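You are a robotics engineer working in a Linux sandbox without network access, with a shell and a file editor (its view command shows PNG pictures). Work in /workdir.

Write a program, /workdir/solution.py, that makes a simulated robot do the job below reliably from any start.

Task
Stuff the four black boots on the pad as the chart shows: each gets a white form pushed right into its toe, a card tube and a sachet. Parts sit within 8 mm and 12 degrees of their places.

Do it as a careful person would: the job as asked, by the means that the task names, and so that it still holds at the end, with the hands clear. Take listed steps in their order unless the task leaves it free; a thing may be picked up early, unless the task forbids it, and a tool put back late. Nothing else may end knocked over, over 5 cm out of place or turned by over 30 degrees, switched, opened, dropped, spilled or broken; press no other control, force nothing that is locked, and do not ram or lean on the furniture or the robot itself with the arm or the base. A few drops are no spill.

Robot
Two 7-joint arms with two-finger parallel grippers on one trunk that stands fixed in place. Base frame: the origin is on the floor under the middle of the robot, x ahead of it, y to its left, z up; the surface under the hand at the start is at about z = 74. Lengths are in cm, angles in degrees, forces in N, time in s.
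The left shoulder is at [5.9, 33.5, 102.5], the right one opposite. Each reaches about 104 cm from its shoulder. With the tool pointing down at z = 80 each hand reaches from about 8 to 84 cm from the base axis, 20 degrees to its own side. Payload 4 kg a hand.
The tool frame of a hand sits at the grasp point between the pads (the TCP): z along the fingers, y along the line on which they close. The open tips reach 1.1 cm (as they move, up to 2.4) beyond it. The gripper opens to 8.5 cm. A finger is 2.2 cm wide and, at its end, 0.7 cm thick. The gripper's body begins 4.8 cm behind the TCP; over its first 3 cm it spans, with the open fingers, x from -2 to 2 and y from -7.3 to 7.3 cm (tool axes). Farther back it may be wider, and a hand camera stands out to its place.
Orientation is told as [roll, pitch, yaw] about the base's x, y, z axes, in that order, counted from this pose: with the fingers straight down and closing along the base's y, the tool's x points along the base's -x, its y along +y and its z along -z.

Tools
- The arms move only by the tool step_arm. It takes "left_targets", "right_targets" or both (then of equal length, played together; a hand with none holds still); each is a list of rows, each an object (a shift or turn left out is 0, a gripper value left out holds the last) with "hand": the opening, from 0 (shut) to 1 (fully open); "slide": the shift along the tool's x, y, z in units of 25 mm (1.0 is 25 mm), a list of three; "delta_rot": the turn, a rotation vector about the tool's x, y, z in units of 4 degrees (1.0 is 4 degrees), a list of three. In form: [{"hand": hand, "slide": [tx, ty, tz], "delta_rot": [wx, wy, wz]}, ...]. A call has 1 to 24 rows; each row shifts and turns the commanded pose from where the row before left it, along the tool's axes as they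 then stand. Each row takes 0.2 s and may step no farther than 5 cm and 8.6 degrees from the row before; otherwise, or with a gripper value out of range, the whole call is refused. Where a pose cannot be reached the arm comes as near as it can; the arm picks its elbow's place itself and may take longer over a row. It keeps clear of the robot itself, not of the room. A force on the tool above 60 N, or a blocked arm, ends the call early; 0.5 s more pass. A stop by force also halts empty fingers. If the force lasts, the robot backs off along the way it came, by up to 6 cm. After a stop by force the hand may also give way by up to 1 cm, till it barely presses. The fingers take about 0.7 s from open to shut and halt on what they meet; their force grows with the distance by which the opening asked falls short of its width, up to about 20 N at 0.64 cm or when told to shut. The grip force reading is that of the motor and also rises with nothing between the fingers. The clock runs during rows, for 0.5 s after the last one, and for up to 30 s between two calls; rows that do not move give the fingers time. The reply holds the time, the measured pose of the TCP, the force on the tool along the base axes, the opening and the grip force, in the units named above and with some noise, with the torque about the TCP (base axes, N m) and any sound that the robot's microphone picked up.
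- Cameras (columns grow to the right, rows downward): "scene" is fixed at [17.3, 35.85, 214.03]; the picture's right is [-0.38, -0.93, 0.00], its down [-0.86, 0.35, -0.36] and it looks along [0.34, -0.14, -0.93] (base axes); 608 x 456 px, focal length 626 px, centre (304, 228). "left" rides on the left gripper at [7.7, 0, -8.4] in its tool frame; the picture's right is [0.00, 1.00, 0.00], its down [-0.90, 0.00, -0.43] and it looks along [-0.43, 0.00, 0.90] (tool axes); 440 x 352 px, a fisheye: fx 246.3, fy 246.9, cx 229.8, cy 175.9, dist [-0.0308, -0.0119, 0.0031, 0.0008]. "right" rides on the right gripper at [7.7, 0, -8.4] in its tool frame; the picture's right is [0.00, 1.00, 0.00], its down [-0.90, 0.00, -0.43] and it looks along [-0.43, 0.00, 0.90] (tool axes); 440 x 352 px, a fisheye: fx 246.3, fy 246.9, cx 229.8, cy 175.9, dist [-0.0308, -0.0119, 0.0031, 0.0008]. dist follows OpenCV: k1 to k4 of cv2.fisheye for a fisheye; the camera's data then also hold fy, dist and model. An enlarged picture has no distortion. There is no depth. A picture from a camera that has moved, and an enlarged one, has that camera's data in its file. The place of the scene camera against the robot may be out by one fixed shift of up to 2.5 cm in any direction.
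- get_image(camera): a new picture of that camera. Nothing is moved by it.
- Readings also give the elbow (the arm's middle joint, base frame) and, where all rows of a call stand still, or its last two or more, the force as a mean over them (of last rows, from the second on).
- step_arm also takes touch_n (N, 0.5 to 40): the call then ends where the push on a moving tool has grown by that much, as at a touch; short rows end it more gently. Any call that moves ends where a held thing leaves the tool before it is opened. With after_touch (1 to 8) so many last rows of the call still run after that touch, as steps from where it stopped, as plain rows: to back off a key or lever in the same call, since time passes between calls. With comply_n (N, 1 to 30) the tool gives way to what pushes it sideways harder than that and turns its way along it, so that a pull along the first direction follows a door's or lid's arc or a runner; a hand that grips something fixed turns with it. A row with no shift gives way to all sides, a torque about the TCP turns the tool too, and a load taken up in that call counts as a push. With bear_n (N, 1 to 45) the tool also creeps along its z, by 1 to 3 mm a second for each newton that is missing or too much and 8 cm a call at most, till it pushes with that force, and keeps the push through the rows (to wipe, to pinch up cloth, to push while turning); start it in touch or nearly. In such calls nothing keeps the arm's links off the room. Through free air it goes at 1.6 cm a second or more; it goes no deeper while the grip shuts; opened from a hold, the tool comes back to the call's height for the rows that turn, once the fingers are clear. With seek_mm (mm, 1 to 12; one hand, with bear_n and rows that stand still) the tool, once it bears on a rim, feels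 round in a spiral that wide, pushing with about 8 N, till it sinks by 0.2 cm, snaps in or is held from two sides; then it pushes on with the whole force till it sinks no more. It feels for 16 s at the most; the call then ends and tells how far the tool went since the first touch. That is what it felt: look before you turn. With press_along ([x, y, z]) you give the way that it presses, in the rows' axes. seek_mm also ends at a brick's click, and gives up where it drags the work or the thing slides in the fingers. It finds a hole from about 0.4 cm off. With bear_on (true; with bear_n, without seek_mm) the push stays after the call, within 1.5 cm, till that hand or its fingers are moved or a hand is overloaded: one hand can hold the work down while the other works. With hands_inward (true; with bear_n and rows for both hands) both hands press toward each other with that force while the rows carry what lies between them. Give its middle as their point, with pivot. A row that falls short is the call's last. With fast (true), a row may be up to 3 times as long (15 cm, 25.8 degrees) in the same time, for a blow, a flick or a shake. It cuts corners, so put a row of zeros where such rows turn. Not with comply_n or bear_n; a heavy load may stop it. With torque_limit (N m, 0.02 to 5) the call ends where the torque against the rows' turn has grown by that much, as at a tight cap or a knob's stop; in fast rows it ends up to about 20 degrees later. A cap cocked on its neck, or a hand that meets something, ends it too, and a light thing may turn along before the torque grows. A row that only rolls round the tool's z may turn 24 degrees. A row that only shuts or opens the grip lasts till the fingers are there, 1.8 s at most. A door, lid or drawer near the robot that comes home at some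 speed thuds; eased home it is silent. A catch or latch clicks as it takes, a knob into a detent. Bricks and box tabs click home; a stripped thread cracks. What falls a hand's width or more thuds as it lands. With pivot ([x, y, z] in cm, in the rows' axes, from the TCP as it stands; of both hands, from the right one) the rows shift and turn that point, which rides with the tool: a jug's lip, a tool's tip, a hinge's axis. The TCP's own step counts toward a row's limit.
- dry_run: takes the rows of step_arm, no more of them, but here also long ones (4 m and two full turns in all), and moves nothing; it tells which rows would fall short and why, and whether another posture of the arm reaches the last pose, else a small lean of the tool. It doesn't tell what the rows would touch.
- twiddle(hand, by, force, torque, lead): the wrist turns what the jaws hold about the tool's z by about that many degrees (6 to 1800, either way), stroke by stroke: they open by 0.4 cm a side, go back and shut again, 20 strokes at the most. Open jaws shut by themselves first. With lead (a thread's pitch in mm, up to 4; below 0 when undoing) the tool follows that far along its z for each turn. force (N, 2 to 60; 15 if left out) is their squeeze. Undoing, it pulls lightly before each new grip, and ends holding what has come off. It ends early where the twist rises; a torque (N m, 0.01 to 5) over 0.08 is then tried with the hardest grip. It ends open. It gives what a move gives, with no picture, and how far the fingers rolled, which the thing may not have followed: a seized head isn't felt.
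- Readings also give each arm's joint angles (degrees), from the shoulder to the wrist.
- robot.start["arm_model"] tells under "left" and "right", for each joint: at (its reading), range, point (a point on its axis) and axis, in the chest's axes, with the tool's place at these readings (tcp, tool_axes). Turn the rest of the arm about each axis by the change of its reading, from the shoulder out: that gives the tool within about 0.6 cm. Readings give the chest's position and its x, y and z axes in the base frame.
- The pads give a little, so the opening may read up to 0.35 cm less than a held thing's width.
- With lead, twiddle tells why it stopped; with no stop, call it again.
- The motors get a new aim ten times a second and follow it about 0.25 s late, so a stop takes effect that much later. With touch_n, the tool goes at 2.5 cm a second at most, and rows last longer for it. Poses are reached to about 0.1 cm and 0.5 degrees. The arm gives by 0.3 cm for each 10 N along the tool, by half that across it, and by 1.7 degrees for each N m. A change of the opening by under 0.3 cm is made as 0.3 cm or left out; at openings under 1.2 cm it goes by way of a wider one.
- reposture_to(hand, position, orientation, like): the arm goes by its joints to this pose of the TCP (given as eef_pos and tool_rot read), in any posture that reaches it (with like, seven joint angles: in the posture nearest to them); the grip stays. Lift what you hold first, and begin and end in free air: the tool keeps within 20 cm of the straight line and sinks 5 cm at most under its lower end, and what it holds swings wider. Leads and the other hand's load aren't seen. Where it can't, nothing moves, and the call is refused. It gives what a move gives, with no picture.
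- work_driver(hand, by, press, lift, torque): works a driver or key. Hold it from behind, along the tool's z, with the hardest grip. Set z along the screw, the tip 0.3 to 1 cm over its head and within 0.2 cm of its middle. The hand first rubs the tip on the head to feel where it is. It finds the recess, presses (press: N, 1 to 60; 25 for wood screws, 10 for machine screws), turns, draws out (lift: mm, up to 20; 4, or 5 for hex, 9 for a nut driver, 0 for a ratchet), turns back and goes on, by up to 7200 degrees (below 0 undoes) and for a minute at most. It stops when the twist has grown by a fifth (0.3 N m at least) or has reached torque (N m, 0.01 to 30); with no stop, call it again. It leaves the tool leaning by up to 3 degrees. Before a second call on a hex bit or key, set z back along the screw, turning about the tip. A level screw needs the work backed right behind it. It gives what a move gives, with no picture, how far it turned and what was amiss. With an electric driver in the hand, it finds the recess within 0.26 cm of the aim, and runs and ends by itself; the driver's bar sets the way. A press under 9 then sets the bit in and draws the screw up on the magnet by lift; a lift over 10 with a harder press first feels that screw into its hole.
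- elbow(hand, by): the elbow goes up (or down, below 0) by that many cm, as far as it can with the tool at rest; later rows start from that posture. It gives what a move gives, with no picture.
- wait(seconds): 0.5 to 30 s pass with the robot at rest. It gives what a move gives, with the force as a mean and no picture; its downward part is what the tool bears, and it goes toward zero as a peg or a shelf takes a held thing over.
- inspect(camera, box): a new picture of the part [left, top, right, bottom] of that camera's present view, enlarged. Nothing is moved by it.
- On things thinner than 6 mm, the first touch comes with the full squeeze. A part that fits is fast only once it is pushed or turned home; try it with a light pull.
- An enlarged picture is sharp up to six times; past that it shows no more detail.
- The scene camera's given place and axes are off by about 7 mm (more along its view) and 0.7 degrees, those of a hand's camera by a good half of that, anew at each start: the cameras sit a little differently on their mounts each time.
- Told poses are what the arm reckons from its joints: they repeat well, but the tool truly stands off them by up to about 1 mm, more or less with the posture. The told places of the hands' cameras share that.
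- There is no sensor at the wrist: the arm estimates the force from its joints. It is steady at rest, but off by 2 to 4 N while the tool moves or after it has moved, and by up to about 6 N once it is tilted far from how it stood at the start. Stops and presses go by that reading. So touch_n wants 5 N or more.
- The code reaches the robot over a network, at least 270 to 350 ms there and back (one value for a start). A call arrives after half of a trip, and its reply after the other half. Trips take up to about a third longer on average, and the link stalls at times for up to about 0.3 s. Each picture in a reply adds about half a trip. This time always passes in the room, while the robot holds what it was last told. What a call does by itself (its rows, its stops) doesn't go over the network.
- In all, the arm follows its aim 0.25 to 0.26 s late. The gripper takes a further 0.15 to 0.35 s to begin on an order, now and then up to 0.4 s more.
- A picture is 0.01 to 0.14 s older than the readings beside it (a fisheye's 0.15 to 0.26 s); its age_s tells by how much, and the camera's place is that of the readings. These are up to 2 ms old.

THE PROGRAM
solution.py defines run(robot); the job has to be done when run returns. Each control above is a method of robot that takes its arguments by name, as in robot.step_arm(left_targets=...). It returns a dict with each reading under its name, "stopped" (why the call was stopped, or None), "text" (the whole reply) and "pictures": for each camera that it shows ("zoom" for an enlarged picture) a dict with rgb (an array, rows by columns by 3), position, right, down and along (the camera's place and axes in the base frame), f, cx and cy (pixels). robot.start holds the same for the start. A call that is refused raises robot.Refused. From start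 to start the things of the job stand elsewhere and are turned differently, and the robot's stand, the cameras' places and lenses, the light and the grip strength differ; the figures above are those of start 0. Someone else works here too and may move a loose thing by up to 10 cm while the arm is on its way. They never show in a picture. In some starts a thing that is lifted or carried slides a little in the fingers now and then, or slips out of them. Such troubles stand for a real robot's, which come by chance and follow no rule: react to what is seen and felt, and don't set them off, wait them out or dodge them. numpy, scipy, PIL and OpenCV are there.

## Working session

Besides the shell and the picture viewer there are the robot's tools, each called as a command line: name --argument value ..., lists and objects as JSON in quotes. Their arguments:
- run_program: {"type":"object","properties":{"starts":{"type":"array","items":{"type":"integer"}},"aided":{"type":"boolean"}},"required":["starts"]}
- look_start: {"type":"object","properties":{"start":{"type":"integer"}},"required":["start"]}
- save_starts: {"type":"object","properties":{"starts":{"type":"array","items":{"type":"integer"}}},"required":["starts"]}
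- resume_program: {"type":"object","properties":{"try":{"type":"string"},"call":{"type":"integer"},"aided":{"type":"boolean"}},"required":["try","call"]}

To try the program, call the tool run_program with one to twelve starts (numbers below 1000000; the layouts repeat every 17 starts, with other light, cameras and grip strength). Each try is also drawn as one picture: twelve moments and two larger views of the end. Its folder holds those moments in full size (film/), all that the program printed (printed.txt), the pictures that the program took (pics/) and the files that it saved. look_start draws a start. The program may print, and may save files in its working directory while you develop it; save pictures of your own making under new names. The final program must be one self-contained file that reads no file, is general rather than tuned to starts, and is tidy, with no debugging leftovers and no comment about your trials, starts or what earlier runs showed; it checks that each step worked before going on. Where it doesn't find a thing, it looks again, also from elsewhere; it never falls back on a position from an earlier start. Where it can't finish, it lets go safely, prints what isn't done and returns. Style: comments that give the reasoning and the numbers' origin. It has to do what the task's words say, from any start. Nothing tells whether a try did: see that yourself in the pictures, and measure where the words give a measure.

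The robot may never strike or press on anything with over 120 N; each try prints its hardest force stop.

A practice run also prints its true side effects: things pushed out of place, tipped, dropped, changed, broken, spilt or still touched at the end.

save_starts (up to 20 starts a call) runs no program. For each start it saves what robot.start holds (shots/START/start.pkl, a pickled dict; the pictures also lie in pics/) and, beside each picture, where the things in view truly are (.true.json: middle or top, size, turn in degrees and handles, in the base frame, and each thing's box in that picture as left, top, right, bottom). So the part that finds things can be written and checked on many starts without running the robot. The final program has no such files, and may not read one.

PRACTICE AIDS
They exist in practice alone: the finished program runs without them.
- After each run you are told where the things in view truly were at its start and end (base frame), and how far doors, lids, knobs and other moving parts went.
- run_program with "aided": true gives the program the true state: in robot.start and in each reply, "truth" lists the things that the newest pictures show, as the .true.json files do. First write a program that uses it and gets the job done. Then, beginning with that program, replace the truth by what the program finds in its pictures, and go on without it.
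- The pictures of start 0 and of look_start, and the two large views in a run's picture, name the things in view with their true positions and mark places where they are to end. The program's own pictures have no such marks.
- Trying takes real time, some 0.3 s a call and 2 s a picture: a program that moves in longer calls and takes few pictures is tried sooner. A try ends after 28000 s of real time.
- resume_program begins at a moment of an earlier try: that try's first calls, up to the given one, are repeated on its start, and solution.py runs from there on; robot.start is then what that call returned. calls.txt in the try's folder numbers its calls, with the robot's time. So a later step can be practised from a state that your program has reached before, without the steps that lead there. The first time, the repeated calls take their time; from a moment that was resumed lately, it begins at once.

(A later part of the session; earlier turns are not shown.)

```bash
cd /workdir && sed -n 225,300p src/h_job.py; cat src/f_things.py
```

```text
                 if other is thing or type(thing) is Rack and type(other) is Sachet and other.racked]
        # Where it is expected a weaker match will do. The second fit follows one that lay at the first one's limit.
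        if not all(thing.refit([view], 1.2, 0.75) for _ in range(2)):
            self.sought = thing
            self.loose = [other for other in self.loose if other not in dict(group)]
            raise Trouble(f"the {thing.name} is not where it was")
        for other, within in group:
            other.pose = thing.pose @ within

    def take(self, arm, thing, lift):
        grip = thing.grip
        self.loose = [other for other in self.loose if other is not thing]
        require(arm.move(thing.pose @ grip.pose, step=0.6, touch_n=8), "the hand met something")
        arm.grip(grip.squeeze)
        require(grip.widths[0] < arm.gap < grip.widths[1], f"the {thing.name} is not between the fingers")
        arm.load, thing.in_hand, thing.taken_at = thing, inv(grip.pose), arm.aim
        self.carry(arm, arm.move(up(lift, arm.aim), step=1.5))

    @staticmethod
    def carry(arm, arrived):
        """Check a move made with a load."""
        thing = arm.load
        if arm.gap < thing.grip.widths[0] or "left the tool" in (arm.stopped or ""):
            arm.load = None
            thing.pose = blend(thing.pose, arm.pose @ thing.in_hand, 0.7)  # the arm stops a little after the fall
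            raise Trouble(f"the {thing.name} slipped out")
        require(arrived, "the arm was stopped")

    def check_hold(self, arm, boot, spread, noise):
        """Things slide in the plane of the pads: see how the load lies now, and that the boot is still there."""
        thing, view = arm.load, arm.look()
        expected = arm.pose @ thing.in_hand
        pads = arm.pose @ shift(z=1.2)
        near, far = (fit(thing.shape, [view], expected, np.multiply(spread, k), pads) for k in (1, 3.5))
        M, thing.score = far if far[1] > near[1] + 0.1 else near  # so wide a search could also end on a false edge
        require(thing.score > 0.85 * thing.sure, f"the {thing.name} lies askew in the fingers")
        if norm(put(M, thing.hull) - put(expected, thing.hull)).max() > noise:
            thing.in_hand = inv(arm.pose) @ M
        # The load hides much of the mouth, so only a shift of the boot can be told; held steeply, a tube hides it all.
        view = view.behind(put(M, thing.hull))
        shown = min(1, view.shows(view.project(put(boot.pose, MOUTH[:, 0]))).sum() / 16)
        B, score = fit(boot.shape, [view], boot.pose, (0.5, 0.5, 0, 0, 0, 0), boot.pose)
        there = score > 0.45 * shown and norm(B[:3, 3] - boot.pose[:3, 3]) < 0.8
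        require(there or shown < 0.5, "the boot is not where it was")

    def recover(self):
        """After a trouble: put back what is still held, draw away, and see how things lie now."""
        arm, thing = self.working, self.sought
        if arm.load:
            back = arm.load.taken_at
            if norm(back[:2, 3] - arm.aim[:2, 3]) < 3 or arm.travel(up(6, back)):
                arm.move(back, step=0.5, touch_n=6)
            arm.let_go()
        elif arm.gap < 7:
            arm.grip(arm.gap + 1.2)
        arm.move(arm.aim @ shift(z=-3), up(3, arm.aim @ shift(z=-3)), step=1.5)
        if thing:
            self.rummage(thing.centre, type(thing))

    def on_mark(self, boot):
        """Whether the boot is on its mark; if not, it is put back."""
        off = inv(boot.mark) @ boot.pose
        if norm(off[:2, 3]) < 0.55 and abs(heading(off)) < 4.5:  # what is in it needs the rest of the 8 mm
            return True

        def merit(choice):
            arm, grip = choice
            poses = [up(z, M @ grip.pose) for M in (boot.pose, boot.mark) for z in (0, 6)]
            return self.merit(arm, poses, grip.opening, self.columns(boot), 1)

        arm, boot.grip = max(itertools.product(self.arms, BOOT_GRIPS), key=merit)
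        goal = boot.mark @ boot.grip.pose
        require(self.use(arm).travel(up(5, boot.pose @ boot.grip.pose), boot.grip.opening, [goal]),
                "the arm was stopped")
        self.take(arm, boot, 0.3)
        self.carry(arm, arm.move(up(0.3, goal), goal, step=0.2, angle=1))


# ---------------------------------------------------------------- the things

def turned(rest, yaws):
    """A resting attitude, turned about the vertical by each of the yaws."""
    return [spin(yaw * Z) @ rest for yaw in yaws]


def resting(height, roll=0, pitch=0):
    return shift(z=TABLE + height) @ spin(pitch * Y) @ spin(roll * X)


class Thing:
    """Something on the table. Its class tells how it looks and lies, and how much room it takes."""
    shape = colour = None
    standing, fallen = [], []  # attitudes: the usual ones, and groups of those in which it may land if dropped
    wobble = 0  # degrees by which it may lie off a fallen attitude
    middle, hull, apart = (0, 0, 0), None, 0  # points in its own frame; two finds nearer than apart are one thing
    hint, sure = 0.5, 0.5  # the search score worth a fit, and the match that settles it: above those of false finds

    def __init__(self, M):
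        self.pose, self.score = M, 0
        self.grip = self.in_hand = self.taken_at = None

    @property
    def name(self):
        return type(self).__name__.lower()

    @property
    def centre(self):
        return put(self.pose, self.middle)

    @property
    def upright(self):
        return self.pose[2, 2] > 0.97

    def columns(self):
        """The room that it takes, as upright columns (x, y, radius, top)."""
        points = put(self.pose, self.hull)
        return np.c_[points[:, :2], np.full(len(points), 0.4), points[:, 2]]

    def refit(self, views, spread=1.0, lenience=1.0):
        """Follow the thing to where the views show it. False if they do not show it nearby."""
        turn = 0 if self.upright and len(self.standing) == 1 else 6 * spread
        tilt = 0 if self.upright or len(views) < 2 else self.wobble  # one view tells no depth
        freedom = (spread, spread, tilt / 20, tilt, tilt, turn)
        M, self.score = fit(self.shape, views, self.pose, freedom, shift(*self.centre))
        if shown := self.score >= lenience * self.sure:
            self.pose = M
        return shown


class Form(Thing):
    shape, colour = staticmethod(form_outline), staticmethod(pulp_colour)
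    standing = turned(resting(0), range(-45, 46, 15))
    # On its feet, on its back or on either side. It is much alike from both ends, so each way round is a group.
    fallen = [turned(rest, range(yaw, yaw + 180, 15)) for yaw in (-90, 90)
              for rest in (resting(0), resting(5.4, 180, 23), resting(4.5, 132, 16), resting(4.5, -132, 16))]
    wobble, middle, hull, apart = 5, (0, 0, 3), FORM[::4, ::5].reshape(-1, 3), 6
    hint, sure = 0.33, 0.36


class Tube(Thing):
    shape = staticmethod(tube_outline)
    standing = [resting(0)]
    fallen = [standing, turned(resting(TUBE_OUT, 0, 90) @ shift(z=-8), range(0, 180, 12))]
    middle, apart = (0, 0, 8), 5
    hull = np.array([(2.6 * cos(a), 2.6 * sin(a), z) for a in range(0, 360, 30) for z in (0, 4, 8, 12, 16)])
    hint = 0.4

    def columns(self):
        return np.insert(put(self.pose, [TUBE_LONG * Z]), 2, 2.9, 1) if self.upright else super().columns()

    def alike(self):
        """The poses that are the same as its own."""
        ends = np.eye(4), shift(z=TUBE_LONG) @ spin(180 * X)
        return [self.pose @ end @ spin(yaw * Z) for end in ends for yaw in YAWS]


class Sachet(Thing):
    shape = staticmethod(sachet_outline)
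    # The height of its middle, roll and pitch: flat on the table or the rack; propped against the rack; upright in a
    # slot or on the rack; aslant in a slot; on a long edge, on the table or the rack.
    fallen = [turned(resting(height, roll, pitch) @ shift(z=-2.6), range(0, 360 if (roll + pitch) % 90 else 180, 15))
              for height, roll, pitch in ((0.4, 90, 0), (2.6, 90, 0), (1.8, 55, 0), (2.9, 0, 0), (4.8, 0, 0),
                                          (3.6, 0, 30), (3.4, 0, 60), (2.1, 0, 90), (4.2, 0, 90))]
    wobble, middle, apart = 12, (0, 0, 2.6), 2.5
    hull = np.array(list(itertools.product((-1.8, -0.6, 0.6, 1.8), [0], (0.2, 2.6, 5.2))))
    hint, sure = 0.44, 0.55
    racked = False  # it stands in its slot untouched, so that the rack tells its pose

    def alike(self):
        ends = np.eye(4), shift(z=5.2) @ spin(180 * X)
        return [self.pose @ end @ spin(yaw * Z) for end in ends for yaw in (0, 180)]


class Rack(Thing):
    shape = staticmethod(rack_outline)
    standing = turned(resting(0), range(0, 180, 12))
    fallen = [standing]
    middle, apart = (0, 0, 2), 8
    hull = np.array(list(itertools.product(np.linspace(-6.8, 6.8, 9), np.linspace(-4.3, 4.3, 6), [2.2])))
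    hint, sure = 0.6, 0.47

    def sachets(self, view):
        """The sachets in the slots: a slot with none shows dark wood."""
        pixels = view.project(put(self.pose, [[(x + d, y, 2.4) for d in (-0.8, 0, 0.8)] for x, y in SLOTS]))
        tone = view.sample(pixels).mean(1)
        filled = (tone[:, 2] - tone[:, 0] > -14) & (tone[:, 1] > 130) & view.shows(pixels).all(1)  # not brown, not dark
        sachets = [Sachet(self.pose @ shift(x, y, 0.45)) for (x, y), there in zip(SLOTS, filled) if there]
        for sachet in sachets:
            sachet.racked = True
        return sachets


HEEL = shift(-8.33, 0, 77.85) @ spin(1.65 * Y)  # a tube's place in a boot: the insole slopes forward a little


def tongue_height(x):
    """The top of a form's tongue sinks as the form slides down from the heel into the toe."""
    return np.interp(x, (-10.2, -8.8, -6.5, -3.9), (87.7, 87.15, 86.4, 85.95))


class Boot(Thing):
    shape = staticmethod(lambda eye: MOUTH)
    standing = turned(np.eye(4), range(-30, 31, 15))
    middle, apart = (-6.85, 0, 91), 8
    hull = np.array(list(itertools.product((-13, 0, 13), (-5, 5), (75, 85))))
    hint = 0.55

    def __init__(self, M):
        super().__init__(M)
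        self.mark = None  # the pose in which it is found, and has to end
        self.tube = self.insole = None  # the tube in it, and the picture of the insole through that while it is empty
        self.served, self.nudges = False, 0  # whether a sachet has been let go over it, and how often it was righted
        self.flaw = None

    def columns(self):
        # x, radius and top of the shaft, the pull tab and the vamp
        own = np.array([(-6.6, 3.9, 90.9), (-9.3, 3.3, 91.3), (-3.9, 3.3, 91.3), (-11.5, 1.5, 91.4), (-13, 0.8, 94.1),
                        (1, 4.7, 85), (6, 5, 82), (9, 4.5, 81)])
        return np.c_[put(self.pose, own[:, :1] * X)[:, :2], own[:, 1:]]

    def sharpen(self, view):
        """Against a light ground the piping shows its outer edge, against a dark one its inner edge or both."""
        light = view.sample(view.project(put(self.pose, boot_rim(0.7, 1)[:, :1]))).mean((1, 2)) > 145
        edges = np.vstack([boot_rim(0.08, 1)[light], boot_rim(-0.09, 1)[~light], boot_rim(0.18, -1)[~light], TAB])
        self.pose = fit(lambda eye: edges, [view], self.pose, (0.3, 0.3, 0, 0, 0, 2), shift(*self.centre))[0]

    def form_at(self, x, z, pitch):
        """A form's pose with its rear lower corners at x, z in the boot's frame, nose down by pitch."""
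        return self.pose @ shift(x, 0, z) @ spin(pitch * Y) @ shift(*-FORM_FOOT)

    def is_choked(self, view):
        """Whether a form sticks in the shaft. Its walls then show at the sides, which are else dark lining."""
        sides = list(itertools.product(np.arange(-8, -4, 0.1), (-2.45, -2.3, -2.15, 2.15, 2.3, 2.45), [91]))
        return view.sample(view.project(put(self.pose, sides))).mean(-1).max() > 125  # lining is under 100, pulp over 150

    def stuck_form(self, views):
        """The form that sticks in the shaft: it has its tip on the insole at some pitch, or is wedged higher up."""
        views = [copy.copy(view) for view in views]
        for view in views:
            view.tone = np.maximum(view.tone, 110)  # this blots out the boot's own edges
        stands = [(-7.5, 77.5 + 0.15 * pitch, pitch) for pitch in range(30, 100, 10)] + [(-9, 92, 62), (-9.5, 95, 62)]
        M, score = max((fit(lambda eye: FORM_ARCH, views, M, (0.8, 0.8, 0.8, 6, 5, 12),
                            pose(self.pose[:3, :3], put(M, (-4, 0, 4))))
                        for M in itertools.starmap(self.form_at, stands)), key=lambda result: result[1])
        require(score > 0.55, "what sticks in the boot cannot be made out")
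        form = Form(M)
        form.score = score
        return form

    def tongue(self, view):
        """The x of a form's rear edge in the boot, a step from dark to light along its middle; or None."""
        x = np.arange(-11.5, -2.4, 0.05)
        line = np.c_[x, 0 * x, tongue_height(x)]
        lines = put(self.pose, [line + y * Y for y in (-0.8, -0.4, 0, 0.4, 0.8)])
        tone = view.sample(view.project(lines)).mean((0, 2))
        step = tone[12:] - tone[:-12]  # white pulp against the lining makes 60 or more, the insole's print under 20
        return np.average(x[6:-6], weights=np.maximum(step - 0.8 * step.max(), 0)) if step.max() > 35 else None

    def see_tube(self, view):
        """The tube whose upper end shows in the boot, or None."""
        for height in (0, 0.8):  # it may have come down on its sachet
            guess = shift(z=height) @ self.pose @ HEEL
            M, score = fit(lambda eye: TUBE_END, [view], guess, (1.6, 0.8, 0.4, 0, 0, 0), self.pose)
            if score > 0.68:  # halfway between a tube's end (0.87) and the seams of an empty boot (0.5)
                return Tube(M)

    def has_sachet(self, zoom):
        """Deep in the tube a sachet is no brighter than the insole's print, so the empty tube's picture is kept."""
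        steps = np.linspace(-1.7, 1.7, 69)
        grid = put(self.pose @ HEEL, np.stack(np.meshgrid(steps, steps, [0]), -1)[:, :, 0])
        insole = gaussian_filter(zoom.sample(zoom.project(grid)).mean(-1), 2)
        if self.insole is None:
            self.insole = insole
        # Grain alone leaves a correlation of over 0.86; a sachet hides so much of the print that it falls below 0.77.
        same = cv2.matchTemplate(self.insole, insole[8:-8, 8:-8], cv2.TM_CCOEFF_NORMED).max()
        return same < (0.87 if self.served else 0.8)

    def sachet_lean(self, zoom):
        """How far the sachet's top is from the tube's axis, as a vector, if it leans by over 8 degrees; else None.

        Its top seam is then a sharp step from light to dark (22 or more; the print gives 16), well off the axis.
        """
        along, across = np.meshgrid(np.linspace(-1.6, 1.6, 31), np.linspace(-1.8, 1.8, 73))
        seams = []
        for M in (self.tube.pose @ spin(yaw * Z) for yaw in range(0, 360, 4)):
            tone = zoom.sample(zoom.project(put(M, np.stack([along, across, 5 + 0 * along], -1))))
            tone = gaussian_filter(tone.mean(-1), (0.6, 1))
            step = np.percentile(tone[:-4] - tone[4:], 40, axis=1)
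            seams.append((step.max(), across[step.argmax() + 2, 0], M[:3, 1]))
        step, aside, way = max(seams, key=first)
        return aside * way if step > 19 and aside > 0.78 else None  # 0.78 over its height of 5.2 is 8.5 degrees


def spot(kind, views, middle, extent, groups=None):
    """The things of a kind that the views show within the extent round the middle, the surest first."""
    things = []
    for attitudes in groups or [kind.standing]:
        for score, M in search(kind.shape, views, attitudes, middle, extent, 0.9, kind.colour):
            thing = kind(M)
            showing = [view for view in views if view.shows(view.project(thing.centre))]
            showing.sort(key=lambda view: -unit(view.eye - thing.centre)[2])
            if score > kind.hint and showing and thing.refit(showing[:4], 1.2) and thing.centre[2] > TABLE:
                things.append(thing)
    found = []
    for thing in sorted(things, key=lambda thing: -thing.score - 0.1 * (thing.pose[2, 2] > 0.999)):  # plumb is likelier
        if all(norm(thing.centre - other.centre) > kind.apart for other in found):
            found.append(thing)
    return found
```

```bash
cd /workdir && cat src/a_a_doc.py src/a_base.py src/b_arm.py src/g_grips.py; cat stub.py; cat exp2.py
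```

```text
"""Stuff four boots: a form into each toe, a card tube on each heel, a sachet down each tube.

Everything is found in the hand cameras' pictures, by fitting the things' outlines to the edges there. Each step
looks, acts on what it sees and looks again, until the look shows that it is done; so a slip, a miss or a thing
that has been moved only costs another round. Units: cm, degrees, N.

From the top down: poses, the hand's outline, an arm, pictures, the things' shapes, the things, grips, the job.
"""
import contextlib
import copy
import itertools
from typing import NamedTuple

import cv2
import numpy as np
from scipy.interpolate import PchipInterpolator
from scipy.ndimage import gaussian_filter, map_coordinates
from scipy.optimize import least_squares
from scipy.spatial.transform import Rotation

TABLE = 74.0  # the height of its top, as told
X, Y, Z = np.eye(3)
YAWS = sorted(range(-165, 181, 15), key=abs)  # the least turn comes first and so wins a tie


class Trouble(Exception):
    """A step did not work out."""


class Lost(Trouble):
    """A step cannot be done, so trying again is of no use."""


def require(condition, complaint):
    if not condition:
        raise Trouble(complaint)


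def first(choice):
    return choice[0]


# ---------------------------------------------------------------- poses (4 x 4, cm)

def pose(R=np.eye(3), p=(0, 0, 0)):
    M = np.eye(4)
    M[:3, :3], M[:3, 3] = R, p
    return M


def shift(x=0.0, y=0.0, z=0.0):
    return pose(p=(x, y, z))


def spin(rotvec):
    """A turn by a rotation vector in degrees."""
    return pose(Rotation.from_rotvec(rotvec, degrees=True).as_matrix())


def flat(x, y, z, yaw):
    return shift(x, y, z) @ spin(yaw * Z)


def up(height, M):
    return shift(z=height) @ M


def turn_of(M):
    return Rotation.from_matrix(M[:3, :3]).as_rotvec(degrees=True)


def heading(M):
    return np.degrees(np.arctan2(M[1, 0], M[0, 0]))


def inv(M):
    return np.linalg.inv(M)


def put(M, points):
    """Points given in the frame M, in the frame that M is given in."""
    return np.asarray(points, float) @ M[:3, :3].T + M[:3, 3]


def norm(v):
    return np.linalg.norm(v, axis=-1)


def unit(v):
    return v / (norm(v)[..., None] + 1e-12)


def dot(a, b):
    return (a * b).sum(-1)


def cos(deg):
    return np.cos(np.radians(deg))


def sin(deg):
    return np.sin(np.radians(deg))


def acos(c):
    return np.degrees(np.arccos(np.clip(c, -1, 1)))


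def axes_along(z, y):
    """Axes with this z, and a y as near to the given one as can be."""
    y = unit(y - dot(y, z) * z)
    return np.c_[np.cross(y, z), y, z]


def blend(A, B, s):
    """The pose at the fraction s of the way from A to B."""
    M = A @ spin(s * turn_of(inv(A) @ B))
    M[:3, 3] = (1 - s) * A[:3, 3] + s * B[:3, 3]
    return M


def subdivide(poses, step, angle):
    """The poses after the first, with more between them so that no stride exceeds step and angle."""
    out = []
    for A, B in zip(poses, poses[1:]):
        D = inv(A) @ B
        n = max(1, int(np.ceil(max(norm(D[:3, 3]) / step, norm(turn_of(D)) / angle))))
        out += [blend(A, B, (i + 1) / n) for i in range(n)]
    return out


DOWN = spin(180 * Y)  # the tool at roll = pitch = yaw = 0; its camera is then on the robot's side


def pointing(azimuth, tilt):
    """The tool tilted from straight down toward the azimuth, the camera on its upper side."""
    return spin(azimuth * Z) @ spin(-tilt * Y) @ spin(180 * Z) @ DOWN


# ---------------------------------------------------------------- the hand and the room

OPEN = 8.5  # the widest gap, as told
CLEAR = 96.5  # carrying height of the lowest point: the boots' pull tabs end at 94.1


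def tip_reach(gap):
    """How far the fingertips stand beyond the TCP: they swing on 5.7 cm links, 2.4 cm when shut."""
    return 2.4 - 5.68 + np.sqrt(5.7 ** 2 - (gap / 2 - 0.61) ** 2)


def hand_points(gap):
    """Points on the hand's outline in the tool frame, measured in pictures of the gripper."""
    g, r = gap / 2, tip_reach(gap)
    knee = 6.35 + 0.22 * g
    finger = [(1.1, g + 0.65, r), (1.1, g + 1.3, r - 1.1), (1.1, g + 1.3, r - 3.7), (1.95, g + 2.9, r - 4.7),
              (1.4, knee, -6.6), (2.0, 4.2, -8.5), (3.0, 3.0, -14)]
    lines = [finger, [(1.1, g, r), (1.1, g, r - 3.7), (2.0, 1.0, -4.8), (2.0, 0, -4.8)]]
    points = [np.linspace(a, b, 5) * (sx, sy, 1) for line in lines for a, b in zip(line, line[1:])
              for sx in (-1, 1) for sy in (-1, 1)]
    points.append(list(itertools.product((-5.7, 4.5, 7, 9.7), (-2, 0, 2), (-7, -9.5, -12))))  # camera and its mount
    points.append([(5 * cos(a), 5 * sin(a), z) for a in range(0, 360, 45) for z in range(-36, -14, 3)])  # wrist
    return np.vstack(points)


def clearance(poses, points, columns, wall):
    """Least distance of points that ride on the poses from the table, the wall and columns (x, y, radius, top)."""
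    P = np.vstack([put(M, points) for M in poses])
    least = min(P[:, 2].min() - TABLE, wall - P[:, 0].max())
    P = P[P[:, 2] < 104]  # the tallest column is the chart, up to 101
    if len(P):
        C = columns[((columns[:, :2] > P[:, :2].min(0) - 8) & (columns[:, :2] < P[:, :2].max(0) + 8)).all(1)]
        aside = np.hypot(P[:, None, 0] - C[:, 0], P[:, None, 1] - C[:, 1]) - C[:, 2]
        least = np.maximum(aside, P[:, None, 2] - C[:, 3]).min(initial=least)
    return least


# ---------------------------------------------------------------- an arm

UPPER, FORE, WRIST = 42.1, 31.45, 31.0  # link lengths, from the arm model


class Arm:
    """An arm with its hand and camera: moves to poses in the base frame, and ways there that it can follow."""

    def __init__(self, robot, side):
        self.robot, self.side = robot, side
        joint = np.array(robot.start["arm_model"][side]["point"]) + robot.start["chest position"]
        self.shoulder = np.r_[joint[0, :2], joint[1, 2]]
        self.note(robot.start)
        self.aim = self.pose  # rows count from the commanded pose, so it is tracked here
        self.outward = 1 if side == "left" else -1
        self.calibration = ()
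        self.load = self.view = None

    def note(self, reply):
        place, angles, self.gap, self.elbow, self.joints = (
            reply[f"{self.side}_{name}"] for name in ("eef_pos", "tool_rot", "finger_gap", "elbow", "joint angles"))
        self.pose = pose(Rotation.from_euler("xyz", angles, degrees=True).as_matrix(), place) @ DOWN
        self.stopped = reply["stopped"]

    def as_view(self, picture):
        # The camera's place is reckoned from the tool's, since it is the tool that has to meet what is seen.
        return View({**picture, "position": put(self.pose, CAMERA[:3, 3])}, self.gap, *self.calibration)

    def look(self):
        self.view = self.as_view(self.robot.get_image(camera=self.side)["pictures"][self.side])
        return self.view

    def zoom(self, point):
        """The last view again, enlarged 5.5 times round a point."""
        u, v = self.view.project(point).round().astype(int).tolist()
        reply = self.robot.inspect(camera=self.side, box=[u - 40, v - 32, u + 40, v + 32])
        return self.as_view(reply["pictures"]["zoom"])

    def slack(self, poses, roll=True):
        """Degrees to spare at the tightest joint for each pose, with the elbow swung up to 45 degrees aside."""
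        M = np.asarray(poses)[..., None, :, :]
        t = M[..., :3, 2]
        v = M[..., :3, 3] - WRIST * t - self.shoulder
        d, e = norm(v), unit(v)
        lift = acos((UPPER ** 2 + d ** 2 - FORE ** 2) / (2 * UPPER * d))[..., None]
        above = unit(Z - e * e[..., 2:])
        swing = np.arange(-45, 46, 15)[:, None]
        upper = cos(lift) * e + sin(lift) * (cos(swing) * above + sin(swing) * np.cross(e, above))
        fore = unit(v - UPPER * upper)
        bend = acos((d ** 2 - UPPER ** 2 - FORE ** 2) / (2 * UPPER * FORE))
        # Joint 4 ends at 145 and loses its grip on the distance near 0, joint 6 ends at 117, joint 7 at 175.
        spare = np.minimum(np.minimum(bend - 20, 141 - bend), 113 - acos(dot(fore, t)))
        spare = np.where(d > UPPER + FORE, -20 - d + UPPER + FORE, spare)
        if roll:
            hinge = unit(np.cross(fore, t))
            hinge *= np.where(dot(hinge, np.cross(upper, fore)) < 0, -1, 1)[..., None]
            spare = np.minimum(spare, 168 - acos(-dot(hinge, M[..., :3, 1])))
        return (spare - 0.1 * abs(swing[:, 0])).max(-1)

    def rows(self, poses):
        """The steps from pose to pose, in the rows' units of 2.5 cm and 4 degrees."""
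        steps = [inv(A) @ B for A, B in zip([self.aim] + poses, poses)]
        return [{"slide": list(D[:3, 3] / 2.5), "delta_rot": list(turn_of(D) / 4)} for D in steps]

    def move(self, *goals, step=4.0, angle=7.5, gap=None, **options):
        """Go through the goals in straight lines; False if the move was stopped."""
        poses = subdivide([self.aim, *goals], step, angle)
        for i in range(0, len(poses), 24):  # a call takes 24 rows
            part = poses[i:i + 24]
            rows = self.rows(part)
            if gap is not None:
                rows[0]["hand"] = min(1.0, gap / OPEN)
            self.note(self.robot.step_arm(**{f"{self.side}_targets": rows}, **options))
            short = norm(self.pose[:3, 3] - part[-1][:3, 3]) > 1.5  # more than the arm gives under 40 N
            if self.stopped or short:
                self.aim = self.pose
                return False
            self.aim = blend(part[-1], self.pose, 0.3)  # bleeds off any error in the tracked aim
        return True

    def grip(self, gap):
        self.note(self.robot.step_arm(**{f"{self.side}_targets": [{"hand": min(1.0, gap / OPEN)}]}))

    def let_go(self, gap=None):
        self.grip(gap or self.load.grip.release)
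        self.load = None

    def would_reach(self, poses):
        keep = np.unique(np.linspace(0, len(poses) - 1, 24).round().astype(int))
        try:
            reply = self.robot.dry_run(**{f"{self.side}_targets": self.rows([poses[i] for i in keep])})
        except self.robot.Refused:
            return False
        return "fall short" not in reply["text"]

    def within_reach(self, M, spare=0):
        """The pose, slid toward or away from the shoulder by as little as brings it within reach."""
        out = unit((M[:3, 3] - WRIST * M[:3, 2] - self.shoulder) * (1, 1, 0))
        tries = np.repeat(M[None], 61, 0)
        tries[:, :3, 3] += np.array(sorted(range(-40, 21), key=abs))[:, None] * out
        return tries[np.argmax(self.slack(tries, roll=False) >= spare)]

    def route(self, A, B, body, extra_turn=0):
        """Two legs: up from A till the body is above everything and across; then down to B."""
        def raised(M):
            return up(max(0, CLEAR - put(M, body)[:, 2].min()), M)

        axis = np.cross(A[:3, 2], B[:3, 2])
        swing = unit(axis) * np.degrees(np.arctan2(norm(axis), A[:3, 2] @ B[:3, 2]))
        twist = turn_of(inv(spin(swing) @ A) @ B)[2]
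        twist -= extra_turn * np.sign(twist)
        a, b = raised(A)[:3, 3], raised(B)[:3, 3]
        n = int(max(norm(b - a) / 4, np.hypot(norm(swing), twist) / 7.5)) + 2
        across = [raised(pose((spin(s * swing) @ A @ spin(s * twist * Z))[:3, :3], a + s * (b - a)))
                  for s in np.linspace(0, 1, n)]
        # The pose at the top comes twice: the arm follows a row late and would otherwise cut that corner.
        over = [self.within_reach(M) for M in subdivide([A, across[0]], 3, 7.5) + across]
        down = [self.within_reach(M) for M in subdivide([across[-1], B], 3, 7.5)[:-1]]
        return (over, down + [B]) if down else (over + [B],)

    @property
    def turned_over(self):
        """Whether the wrist is twisted half round and bent backward. It then soon runs into its limits."""
        return abs(self.joints[4]) > 90 and self.joints[5] < -15

    def unwind(self, goal):
        """Go by the joints to high above the goal, into a posture with the shoulder and the wrist unwound."""
        def high(M):
            return self.within_reach(up(max(0, 117 - M[2, 3]), M))  # it may sink by 5 and swing a load of 16

        self.move(high(self.aim))
        if self.turned_over:
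            # reposture_to may refuse the way out of that, so rows turn the wrist's three joints back. The tool
            # swings out ahead in this, so the wrist is first drawn in, away from the wall.
            self.move(shift(*((38, self.shoulder[1]) - put(self.aim, -WRIST * Z)[:2])) @ self.aim)
            twist, bend, roll = np.multiply(self.joints[4:], (self.outward, 1, self.outward))
            wrist = shift(*put(self.aim, -WRIST * Z))
            fore = unit(wrist[:3, 3] - self.elbow)
            hinge = unit(np.cross(self.aim[:3, 2], fore))
            if self.turned_over and wrist[0, 3] < 42:
                self.move(*[high(wrist @ spin(-s * twist * fore) @ spin(s * (60 - bend) * hinge) @ inv(wrist)
                                 @ self.aim @ spin(-s * roll * Z)) for s in np.linspace(0, 1, 24)])
        M = high(goal)
        angles = Rotation.from_matrix((M @ inv(DOWN))[:3, :3]).as_euler("xyz", degrees=True)
        x, y, _ = M[:3, 3] - self.shoulder
        like = [-self.outward * np.degrees(np.arctan2(y, x)), 20, 0, 60, 0, 100, 0]  # the elbow up, toward the tool
        with contextlib.suppress(self.robot.Refused):
            self.note(self.robot.reposture_to(hand=self.side, position=list(M[:3, 3]), orientation=list(angles),
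                                              like=like))
        self.aim = self.pose

    def finds_way(self, goal, gap=None, then=()):
        """A way over the top of everything to a posture from which the poses in then are in reach too, or None."""
        body = hand_points(self.gap if gap is None else gap)
        if self.load:
            body = np.vstack([body, put(self.load.in_hand, self.load.hull)])
        ahead = shift(42, self.shoulder[1]) @ pointing(0, 0)  # the upper arm is upright there, so it unwinds freely
        for start in (ahead, goal) if self.turned_over and not self.load else (None, ahead, goal):
            if start is not None:
                self.unwind(start)
            for extra_turn in (0, 360):
                way = self.route(self.aim, goal, body, extra_turn)
                if self.would_reach(sum(way, []) + subdivide([goal, *then], 3, 7.5)):
                    return way

    def follow(self, way, gap=None):
        for leg in way:
            if not self.move(*leg, step=4.6, angle=8.2, gap=gap):  # a row may be 5 cm and 8.6 degrees long
                return False
            if self.elbow[0] > 20 and self.elbow[2] < 116:  # over the table: it must not come down to the chart's top
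                self.note(self.robot.elbow(hand=self.side, by=20))
        return True

    def travel(self, goal, gap=None, then=()):
        """Go to the goal over the top of everything; False if the move was stopped."""
        way = self.finds_way(goal, gap, then)
        require(way, f"the {self.side} arm finds no way to {goal[:3, 3].round()}")
        return self.follow(way, gap)

    def park(self):
        """Out to its own side, elbow and all."""
        rest = shift(42, 66 * self.outward, 117) @ pointing(40 * self.outward, 10)
        self.travel(rest, None if self.load else OPEN)
        self.unwind(rest)


# ---------------------------------------------------------------- grips

class Grip(NamedTuple):
    pose: np.ndarray  # of the tool in the thing's frame
    opening: float  # the gap to come with
    squeeze: float  # the gap asked for
    widths: tuple  # between which the gap reads when the thing is held
    release: float  # the gap to let go with
    dislike: float = 0  # in units of merit


def pinch(M, opening=2.6, dislike=0):
    """A firm hold on a thin wall, with the pads 2 cm over its edge; M lies 1 cm inside of that edge."""
    return Grip(M @ shift(z=-1.4), opening, 0, (0.05, 1.3), 1.6, dislike)  # a flat wall reads 0.12, a curved one 0.7


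def tongue_pinch(roll, lean, side):
    """A form's tongue is part of a cylinder that slopes by 44 degrees. The fingers come from behind and aside."""
    along, out = np.array([cos(44), 0, -sin(44)]), np.array([sin(44), 0, cos(44)])
    normal, round_ = cos(roll) * out + sin(roll) * Y, cos(roll) * Y - sin(roll) * out
    middle = np.array([-7.9, 0, 9.45]) - 3.9 * out + 3.65 * normal + (lean / 90 + cos(lean)) * along
    return pose(axes_along(cos(lean) * along - sin(lean) * round_, side * normal), middle)


def wall_pinch(i, lean, side):
    """Anywhere on the form's rear edge, at its point i."""
    normal, edge = FORM_NORMALS[0, i], unit(FORM[0, i + 1] - FORM[0, i - 1])
    inward = unit(np.cross(edge, normal) * np.sign(np.cross(edge, normal)[0]))
    return pose(axes_along(cos(lean) * inward + sin(lean) * edge, side * normal), FORM[0, i] + inward)


TONGUE_GRIPS = [pinch(tongue_pinch(*angles), dislike=0.7 * k) for k, angles in
                enumerate(((18, 30, -1), (20, 35, -1), (15, 25, -1), (20, 40, -1), (18, 30, 1), (20, 35, 1)))]
WALL_GRIPS = [pinch(wall_pinch(i, lean, side), 3.2, abs(lean) / 25)
              for i in (1, 2, 4, 7, 10, 20, 23, 26, 28, 29) for lean in range(-45, 46, 15) for side in (-1, 1)]
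# A tube stands 2 cm out of a boot, so the pads go just under its end. Asking for 0.4 cm less than its width gives
# about 11 N. The steep tilts serve for a tube that lies.
TUBE_GRIPS = [Grip(shift(z=15.3) @ pointing(0, tilt) @ shift(z=-0.85), 8, 5.1, (5.18, 5.9), 6.8, abs(tilt - 20) / 15)
              for tilt in (20, 10, 30, 40, 0, 50, 58, -50, -58)]
# By the front of its mouth a boot hangs about level, and the inner finger passes a tube.
BOOT_GRIPS = [pinch(shift(-0.8, 0, 91) @ pointing(azimuth, tilt), 3.4) for tilt in (0, 15, 30) for azimuth in (90, -90)]
# A sachet is taken by its faces. The steep tilts serve for one that stands on a long edge.
FACE_GRIPS = [Grip(shift(z=4.3) @ pointing(0, tilt) @ shift(z=-1.4), 3, 0, (0.4, 1.2), 1.8, tilt / 8)
              for tilt in (0, 15, 30, 45, 60)]
# One that lies flat is taken lightly by its edges, with the fingers aslant and their corners 1 mm over the ground.
EDGE_GRIPS = [Grip(shift(0, 0.28, 4.5) @ pointing(90, tilt) @ spin(180 * Z) @ shift(1.1, 0, -tip_reach(4)),
                   5.4, 3.6, (3.68, 4.4), 5, abs(tilt - 50) / 10) for tilt in (50, 40, 60)]
import sys; sys.path.insert(0,'/workdir')
from rec import drive
def run(robot): drive(robot)
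"""dev: the real job on some boots, with deliberate releases"""
from final import *
import final as F
def dropper(job,r,faults):
    take=job.take; rng=np.random.default_rng(int(abs(r.start['left_eef_pos'][0])*100))
    def t(arm,thing,lift):
        take(arm,thing,lift)
        if faults.get(thing.name) and thing not in [b.tube for b in job.boots] and not getattr(thing,'again',0) and not job.__dict__.get('cool'):
            h,tilt,aside=faults[thing.name].pop(0); a=rng.uniform(0,360); job.cool=1
            p=arm.aim[:3,3]; M=shift(*p+(aside*cos(a),aside*sin(a),h))@spin(tilt*np.array([cos(a),sin(a),0]))@shift(*-p)@arm.aim
            arm.move(up(h,arm.aim),M); arm.grip(thing.grip.release+1); arm.grip(thing.grip.squeeze); r.say('DROPPED',thing.name,h,tilt,aside)
            job.carry(arm,True)
    job.take=t
def steps(job,r,step,boots):
    for b in boots:
        job.cool=0; ok=job.persist(step,b); r.say('RESULT',step.__name__,ok,'t',r.last['t'])
def go(job,r):
    dropper(job,r,dict(tube=[(5,18,0),(8,18,0)],sachet=[(2,0,9),(3,10,4)]))
    job.take_stock()
    steps(job,r,job.tube_step,job.boots[:2]); steps(job,r,job.sachet_step,job.boots[:2])
def forms(job,r):
    dropper(job,r,dict(form=[(8,0,0),(14,20,0),(12,35,0)]))
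    job.take_stock()
    steps(job,r,job.form_step,job.boots[:3])
def strays(job,r):
    """data: drop each sachet, look from all sides"""
    job.take_stock(); rng=np.random.default_rng(int(abs(r.start['left_eef_pos'][0])*100)); F.spot0=F.spot
    rack=job.known(Rack)[0]; job.loose=job.boots[:0]+job.loose; v=job.look_at(rack.centre,26,[job.right]); rack.refit([v]); S=rack.sachets(v); job.loose+=S
    F.spot=lambda *a,**k: []
    for k,s in enumerate(S):
      try:
        arm,s,_=job.plan([s],FACE_GRIPS,[(0,up(10,M)) for M in s.alike()],(7,7),0.1)
        job.approach(arm,s,lambda M:up(6,M),rack); job.take(arm,s,3)
        h,aside,tilt,a=rng.uniform(0,14),rng.choice([0,0.4,1,3,7]),rng.uniform(0,10),rng.uniform(0,360)
        p=arm.aim[:3,3]; arm.move(up(h,arm.aim),shift(*p+(aside*cos(a),aside*sin(a),h))@spin(tilt*np.array([cos(3*a),sin(3*a),0]))@shift(*-p)@arm.aim); arm.let_go(3)
        arm.move(up(3,arm.aim)); r.say('DROPPED',round(h),aside,round(tilt)); job.rummage(s.centre,Sachet)
      except Trouble as e: r.say('FAILED',e); arm.load=None; arm.grip(3); arm.move(up(6,arm.aim))
def allfaults(job,r):
    dropper(job,r,dict(form=[(8,0,0),(14,20,0),(12,35,0)],tube=[(8,18,0),(12,20,0)],sachet=[(4,0,1),(8,5,0.4),(3,10,4)]))
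    job.take_stock()
    steps(job,r,job.form_step,job.boots); steps(job,r,job.tube_step,job.boots); steps(job,r,job.sachet_step,job.boots[::-1])
def shove(job,r,boot,d):
    """push a boot by its mouth with the shut fingers"""
    arm=job.use(job.left); way=[boot.pose@shift(x,y,z)@spin(90*Z)@DOWN@shift(z=-2.4) for x,y,z in ((-6,0,97),(-6,0,86),(-6+d[0],d[1],86),(-6+0.8*d[0],0.8*d[1],86),(-6+0.8*d[0],0.8*d[1],97))]
    arm.travel(way[0],0); arm.move(*way[1:],step=0.5); r.say('SHOVED',d)
def slide(job,r,boot,d,yaw):
    """move a boot off its mark, as someone else might"""
    mark,p=boot.mark,boot.pose; boot.mark=mark@flat(*d,0,yaw); job.on_mark(boot); boot.mark=mark; boot.pose=p; r.say('SLID',d,yaw)
def misplace(job,r,kind,d,yaw=0):
    for t in job.at_hand(kind): t.pose=shift(*d,0)@t.pose@spin(yaw*Z)
    r.say('MISPLACED',kind.__name__,d)
def moved(job,r):
    job.take_stock(); B=job.boots
    slide(job,r,B[3],(4,-6),-15); steps(job,r,job.form_step,B[3:])
    f=job.at_hand(Form); f.sort(key=lambda t:t.centre[0]); f[0].pose=shift(5,-5,0)@f[0].pose@spin(20*Z); r.say('MISPLACED')
    steps(job,r,job.form_step,B[:1])
    for t in job.at_hand(Tube): t.pose=shift(-3,7,0)@t.pose
    steps(job,r,job.tube_step,[B[0],B[3]])
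    slide(job,r,B[0],(5,3),10); job.at_hand(Rack)[0].pose=shift(6,-6,0)@job.at_hand(Rack)[0].pose@spin(25*Z)
    steps(job,r,job.sachet_step,[B[0]])
    for t in job.at_hand(Rack)+job.at_hand(Sachet): t.pose=shift(-4,6,0)@t.pose
    steps(job,r,job.sachet_step,[B[3]])
def faults2(job,r):
    dropper(job,r,dict(form=[(8,0,0),(14,20,0),(12,35,0)][1:],tube=[(8,18,0)],sachet=[(8,5,0.4),(3,10,4)]))
    job.take_stock(); job.loose=[t for t in job.loose if type(t) is not Form or put(inv(job.pad),t.centre)[0]>0]+[Rack(t.pose) for t in job.at_hand(Form) if put(inv(job.pad),t.centre)[0]<=0 and 0]
    steps(job,r,job.form_step,job.boots[:2]); steps(job,r,job.tube_step,job.boots); steps(job,r,job.sachet_step,job.boots[::-1])
def faults3(job,r):
    job.take_stock()
    steps(job,r,job.form_step,job.boots[:2])
    dropper(job,r,dict(form=[(14,25,0),(12,35,0)],tube=[(8,18,0)],sachet=[(8,5,0.4),(3,10,4)]))
    steps(job,r,job.form_step,job.boots[2:]); steps(job,r,job.tube_step,job.boots); steps(job,r,job.sachet_step,job.boots[::-1])
```

```bash
cd /workdir && cat rec.py; cat solution.py; cat exp3.py; cat lg.sh; cat edlib.py
```

```text
"""dev only: wraps the robot, keeps every picture with its truth and readings, logs to log.txt"""
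import pickle, numpy as np, traceback, time, sys
class Rec:
    def __init__(s,robot):
        s._r=robot; s.start=robot.start; s.Refused=robot.Refused; s.log=[]; s.n=0; s.tag=''; s.last=robot.start; s.truth=robot.start.get('truth'); s.f=open('log.txt','w')
    def say(s,*a): print(f'[{s.n}]',*a,file=s.f,flush=True)
    def __getattr__(s,name):
        f=getattr(s._r,name)
        def call(**kw):
            s.n+=1
            try: r=f(**kw)
            except s.Refused as e: s.say(f'{name} REFUSED {e}'); raise
            fr=sys._getframe(1); names=[]
            while fr:
                if fr.f_code.co_filename.endswith('final.py') and fr.f_code.co_name not in ('look','run','look_at','<listcomp>','move','travel','finds_way','follow','persist','look_from','look_aslant'): names.append(fr.f_code.co_name)
                fr=fr.f_back
            tag='.'.join(names[::-1][-2:]) or s.tag
            if name=='reposture_to': s.say('reposture', s.last[kw['hand']+'_joint angles'],r[kw['hand']+'_joint angles'])
            if 'left_eef_pos' in r: s.last=r
            if r.get('stopped'): s.say(f'{tag} stopped: {r["stopped"][:90]}')
            if name=='dry_run' and 'short' in r['text']: s.say(f'{tag} dry: {r["text"][:160]}')
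            if 'text' in r and name!='dry_run':
                extra=[l for l in r['text'].split('\n') if 'times; it has' not in l and not l.startswith(('t:','head pan','left_','right_','chest','left joints','right joints','taken','every row','stopped'))]
                if extra: s.say(f'{tag} said: {extra}')
            e=dict(n=s.n,name=name,tag=tag,kw={k:v for k,v in kw.items() if 'targets' not in k},read={k:v for k,v in s.last.items() if k not in('pictures','text','truth','arm_model')},truth=r.get('truth') if r.get('pictures') else None,pics=r.get('pictures'))
            if e['truth']: s.truth=e['truth']
            s.log.append(e); return r
        return call
    def dump(s,**kw): pickle.dump(dict(start=s.start,log=s.log,**kw),open('rec.pkl','wb'))
def drive(robot,fn=None):
    import final as F
    np.set_printoptions(suppress=True,precision=2,linewidth=200)
    r=Rec(robot); t=time.process_time()
    def both(*a): print(f'[{r.n}]',*a); r.say('PRINT',*a)
    F.print=both
    def near(thing):
        name={'boot':'black boot','rack':'none'}.get(thing.name,thing.name); c=F.put(thing.pose,{'boot':(0,0,84),'form':(0,0,4.9)}.get(thing.name,thing.middle))
        T=[x for x in r.truth or [] if name in x['name']]
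        if not T: return ''
        x=min(T,key=lambda x:F.norm(c-x['centre'])); return f"err {(c-x['centre'])[:2]} yaw {x['yaw']} tilt {x['tilt']}"
    def wrap(cls,name,after):
        f=getattr(cls,name)
        def g(self,*a,**k):
            out=f(self,*a,**k); after(self,out,*a); return out
        setattr(cls,name,g)
    wrap(F.Thing,'refit',lambda s,o,*a: sys._getframe(2).f_code.co_name not in('spot','inspect') and r.say('refit',s.name,f'{s.score:.2f}',s.centre,round(F.heading(s.pose),1),near(s)))
    wrap(F.Boot,'sharpen',lambda s,o,*a: r.say('boot',f'{s.score:.2f}',s.centre,round(F.heading(s.pose),1),near(s)))
    wrap(F.Boot,'tongue',lambda s,o,*a: r.say('tongue',o and round(o,2)))
    wrap(F.Boot,'see_tube',lambda b,o,v: r.say('tube_in',o and (F.inv(b.pose@F.HEEL)@o.pose)[:3,3],o and near(o)))
    wrap(F.Boot,'sachet_lean',lambda b,o,v: r.say('sachet_lean',o)); wrap(F.Boot,'has_sachet',lambda b,o,v: r.say('has_sachet',o))
    wrap(F.Job,'shift_tube',lambda s,o,b,*a: r.say('SHIFTED',len(a)))
    wrap(F.Job,'on_mark',lambda s,o,b: o or r.say('PUTBACK'))
    wrap(F.Job,'check_hold',lambda s,o,arm,*a: r.say('hold',f'{arm.load.score:.2f}',F.put(arm.load.in_hand,arm.load.middle),'gap',arm.gap,near(type(arm.load)(arm.pose@arm.load.in_hand))))
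    wrap(F.Job,'take',lambda s,o,arm,th,*a: r.say('took',th.name,arm.side,'gap',arm.gap,'tilt',round(np.degrees(np.arccos(min(1,-arm.pose[2,2]))))))
    wrap(F.Job,'rummage',lambda s,o,*a: r.say('rummage',a[0],*[f'{x.name}{x.centre.round(1)}{x.score:.2f}{x.pose[2,:3]}' for x in o]))
    wrap(F.Job,'take_stock',lambda s,o: r.say('stock',*[f'{x.name}{x.centre[:2].round()}{x.score:.2f}' for x in s.boots+s.loose]))
    job=F.Job(r)
    try: fn(job,r) if fn else job.run()
    except Exception: print(traceback.format_exc()[-900:])
    finally:
        try: judge(r,F)
        except Exception: r.say(traceback.format_exc()[-600:])
        r.dump(cal={a.side:a.calibration for a in job.arms}); print('cpu',round(time.process_time()-t),'calls',r.n,'t',r.last['t'])

def judge(r,F):
    T=r.get_image(camera='scene').get('truth')
    if not T: return
    B0=[t for t in r.start['truth'] if 'black boot' in t['name']]
    for b,b0 in zip([t for t in T if 'black boot' in t['name']],B0):
        B=F.flat(*b['centre'][:2],0,b['yaw']); out=f"JUDGE boot {F.norm(np.subtract(b['centre'],b0['centre'])):.1f} {b['yaw']-b0['yaw']:.0f}"
        for name,at in (('form',(3.9,0,81.4)),('tube',(-8,0,85.85)),('sachet',(-8,0,80.4))):
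            c=[(F.put(F.inv(B),t['centre'])-at,t) for t in T if name in t['name']]; d,t=min(c,key=lambda x:F.norm(x[0]))
            out+=f" | {name} "+(f"{d.round(1)} t{t['tilt']}" if F.norm(d)<6 else '-')
        r.say(out)

def resumed(robot,run,fn):
    """dev: continue from a moment of an earlier run, with its calibration; the boots come from the truth"""
    import ds,final as F
    R=ds.load(run)
    class P:
        def __getattr__(s,n): return getattr(robot,n)
    p=P(); p.start={**R['start'],**{k:v for k,v in robot.start.items() if k!='truth'}}
    if 'left_eef_pos' not in robot.start: p.start.update(robot.wait(seconds=0.5)); p.start['truth']=R['start']['truth']
    def go(job,r):
        for a in job.arms: a.calibration=R['cal'][a.side]
        job.boots=[F.Boot(F.flat(*t['centre'][:2],0,t['yaw'])) for t in R['start']['truth'] if 'black boot' in t['name']]
        x,y,_=job.boots[0].pose[:3,3]-job.boots[3].pose[:3,3]
        job.pad=F.flat(*np.mean([b.pose[:3,3] for b in job.boots],0),np.degrees(np.arctan2(-x,y)))
        for b in job.boots: b.mark=b.pose
        job.working=min(job.arms,key=lambda a:abs(a.pose[1,3]))
        fn(job,r)
    drive(p,go)

def saved_view(d,n,gap=8.5,cal=()):
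    import final as F, json, cv2, glob
    f=glob.glob(f'{d}/pics/{n:03d}_*.png')[0]; p=json.load(open(f[:-4]+'.json')); p['rgb']=cv2.imread(f)[...,::-1].copy()
    return F.View(p,gap,*cal)
def make_pkl(name):
    """dev: a rec.pkl (start and calibration only) for a run of the self-contained program; needs save_starts"""
    import final as F, glob, json
    d='/workdir/runs/'+name; st=name.split('start')[1]
    start=pickle.load(open(f'/workdir/shots/{st}/start.pkl','rb'))
    T=json.load(open(glob.glob(f'/workdir/shots/{st}/pics/*scene.true.json')[0])); start['truth']=T if isinstance(T,list) else T['things']
    cal={}
    for side in ('left','right'):
        ns=sorted(int(f.split('/')[-1][:3]) for f in glob.glob(f'{d}/pics/*_{side}.png'))[1:7]
        cal[side]=F.calibrate([saved_view(d,n) for n in ns])
    pickle.dump(dict(start=start,log=[],cal=cal),open(d+'/rec.pkl','wb'))
import sys; sys.path.insert(0,'/workdir')
from rec import drive
import exp3
def run(robot): drive(robot,exp3.early2)
"""dev: forms let go early on their way in"""
from final import *
import final as F
def early_bring(self, boot, r, s):
    arm, way = self.left, [boot.form_at(*station) for station in WAY_IN]
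    def merit(form, grip):
        M = form.pose @ grip.pose
        poses = [M @ shift(z=-back) for back in (0, 3, 6, 10)] + [up(4, M), up(11, M)]
        inside = arm.slack([F @ grip.pose for F in way[1:]]).min()
        return min(self.merit(arm, poses, grip.opening, self.columns(form), 1.5), inside, 4) - self.dislike(arm, grip) - form.centre[0] / 50
    _, form, grip = max([(merit(form, grip), form, grip) for form in self.known(Form) for grip in TONGUE_GRIPS], key=first)
    form.grip = grip
    self.approach(self.use(arm), form, lambda M: M @ shift(z=-10), form)
    self.take(arm, form, 6)
    self.carry(arm, arm.travel(arm.within_reach(way[0] @ grip.pose), then=[F @ grip.pose for F in way[1:]]))
    self.check_hold(arm, boot, (0.15, 0, 0, 0, 5, 0), 0)
    way = [F @ inv(form.in_hand) for F in way]
    k=int(s); goals=way[1:k+1]+[blend(way[k],way[k+1],s-k)]
    arm.move(*goals, step=0.8, angle=3)
    arm.let_go(); r.say('LETGO',round(s,1))
    arm.move(arm.aim @ shift(z=-3), up(3, arm.aim @ shift(z=-6)), step=0.8)
def state(r,boot):
    f=min([t for t in r.truth if 'form' in t['name']],key=lambda t:norm(boot.centre-t['centre']))
    r.say('STATE',put(inv(boot.pose),f['centre']),'yaw',round(f['yaw']-heading(boot.pose)),'tilt',f['tilt'],f['foot_top_z'])
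def early(job,r):
    rng=np.random.default_rng(int(abs(r.start['left_eef_pos'][0])*100))
    job.take_stock()
    for boot,s in zip(job.boots,rng.permutation([rng.uniform(0,1.5),rng.uniform(1.5,5),rng.uniform(5,7.3),rng.uniform(7.3,9)])):
        try:
            early_bring(job,boot,r,s)
            v=job.inspect(boot,[job.left]); boot.tongue(v); state(r,boot)
        except Trouble as e: r.say('FAILED',e); job.recover()

def early2(job,r):
    rng=np.random.default_rng(int(abs(r.start['left_eef_pos'][0])*100))
    f0=Boot.stuck_form
    def f1(b,views):
        form=f0(b,views); f=min([t for t in r.truth if 'form' in t['name']],key=lambda t:norm(b.centre-t['centre']))
        r.say('STUCK',f'{form.score:.2f}','true',f['tilt'],'est',round(acos(form.pose[2,2])),'err',put(inv(b.pose),put(form.pose,(0,0,4.9)))-put(inv(b.pose),f['centre']),'top',round(put(form.pose,FORM[0])[:,2].max()-f['foot_top_z'][1],1)); return form
    Boot.stuck_form=f1
    job.take_stock()
    for boot,s in zip(job.boots,rng.permutation([rng.uniform(0,1.5),rng.uniform(1.5,5),rng.uniform(5,7.3),rng.uniform(7.3,9)])):
        try: early_bring(job,boot,r,s)
        except Trouble as e: r.say('FAILED',e); job.recover()
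        ok=job.persist(job.form_step,boot); r.say('RESULT',ok); state(r,boot)
#!/bin/bash
# lg.sh RUNDIR from to
awk -v a=$2 -v b=$3 '{n=substr($1,2)+0} n>=a && n<=b' runs/$1/log.txt | grep -v "\] boot 0\.\|tube_in\|refit boot\|would_reach\|\] tongue\|has_sachet\|reposture\|heard: thud\|\] hold" | sed 's/np.float64//g; s/  */ /g; s/\[ /[/g' | cut -c1-${4:-230}
def rep(f, *pairs):
    s = open('/workdir/src/' + f).read()
    for a, b in pairs:
        assert s.count(a) == 1, (f, a, s.count(a))
        s = s.replace(a, b)
    open('/workdir/src/' + f, 'w').write(s)
```

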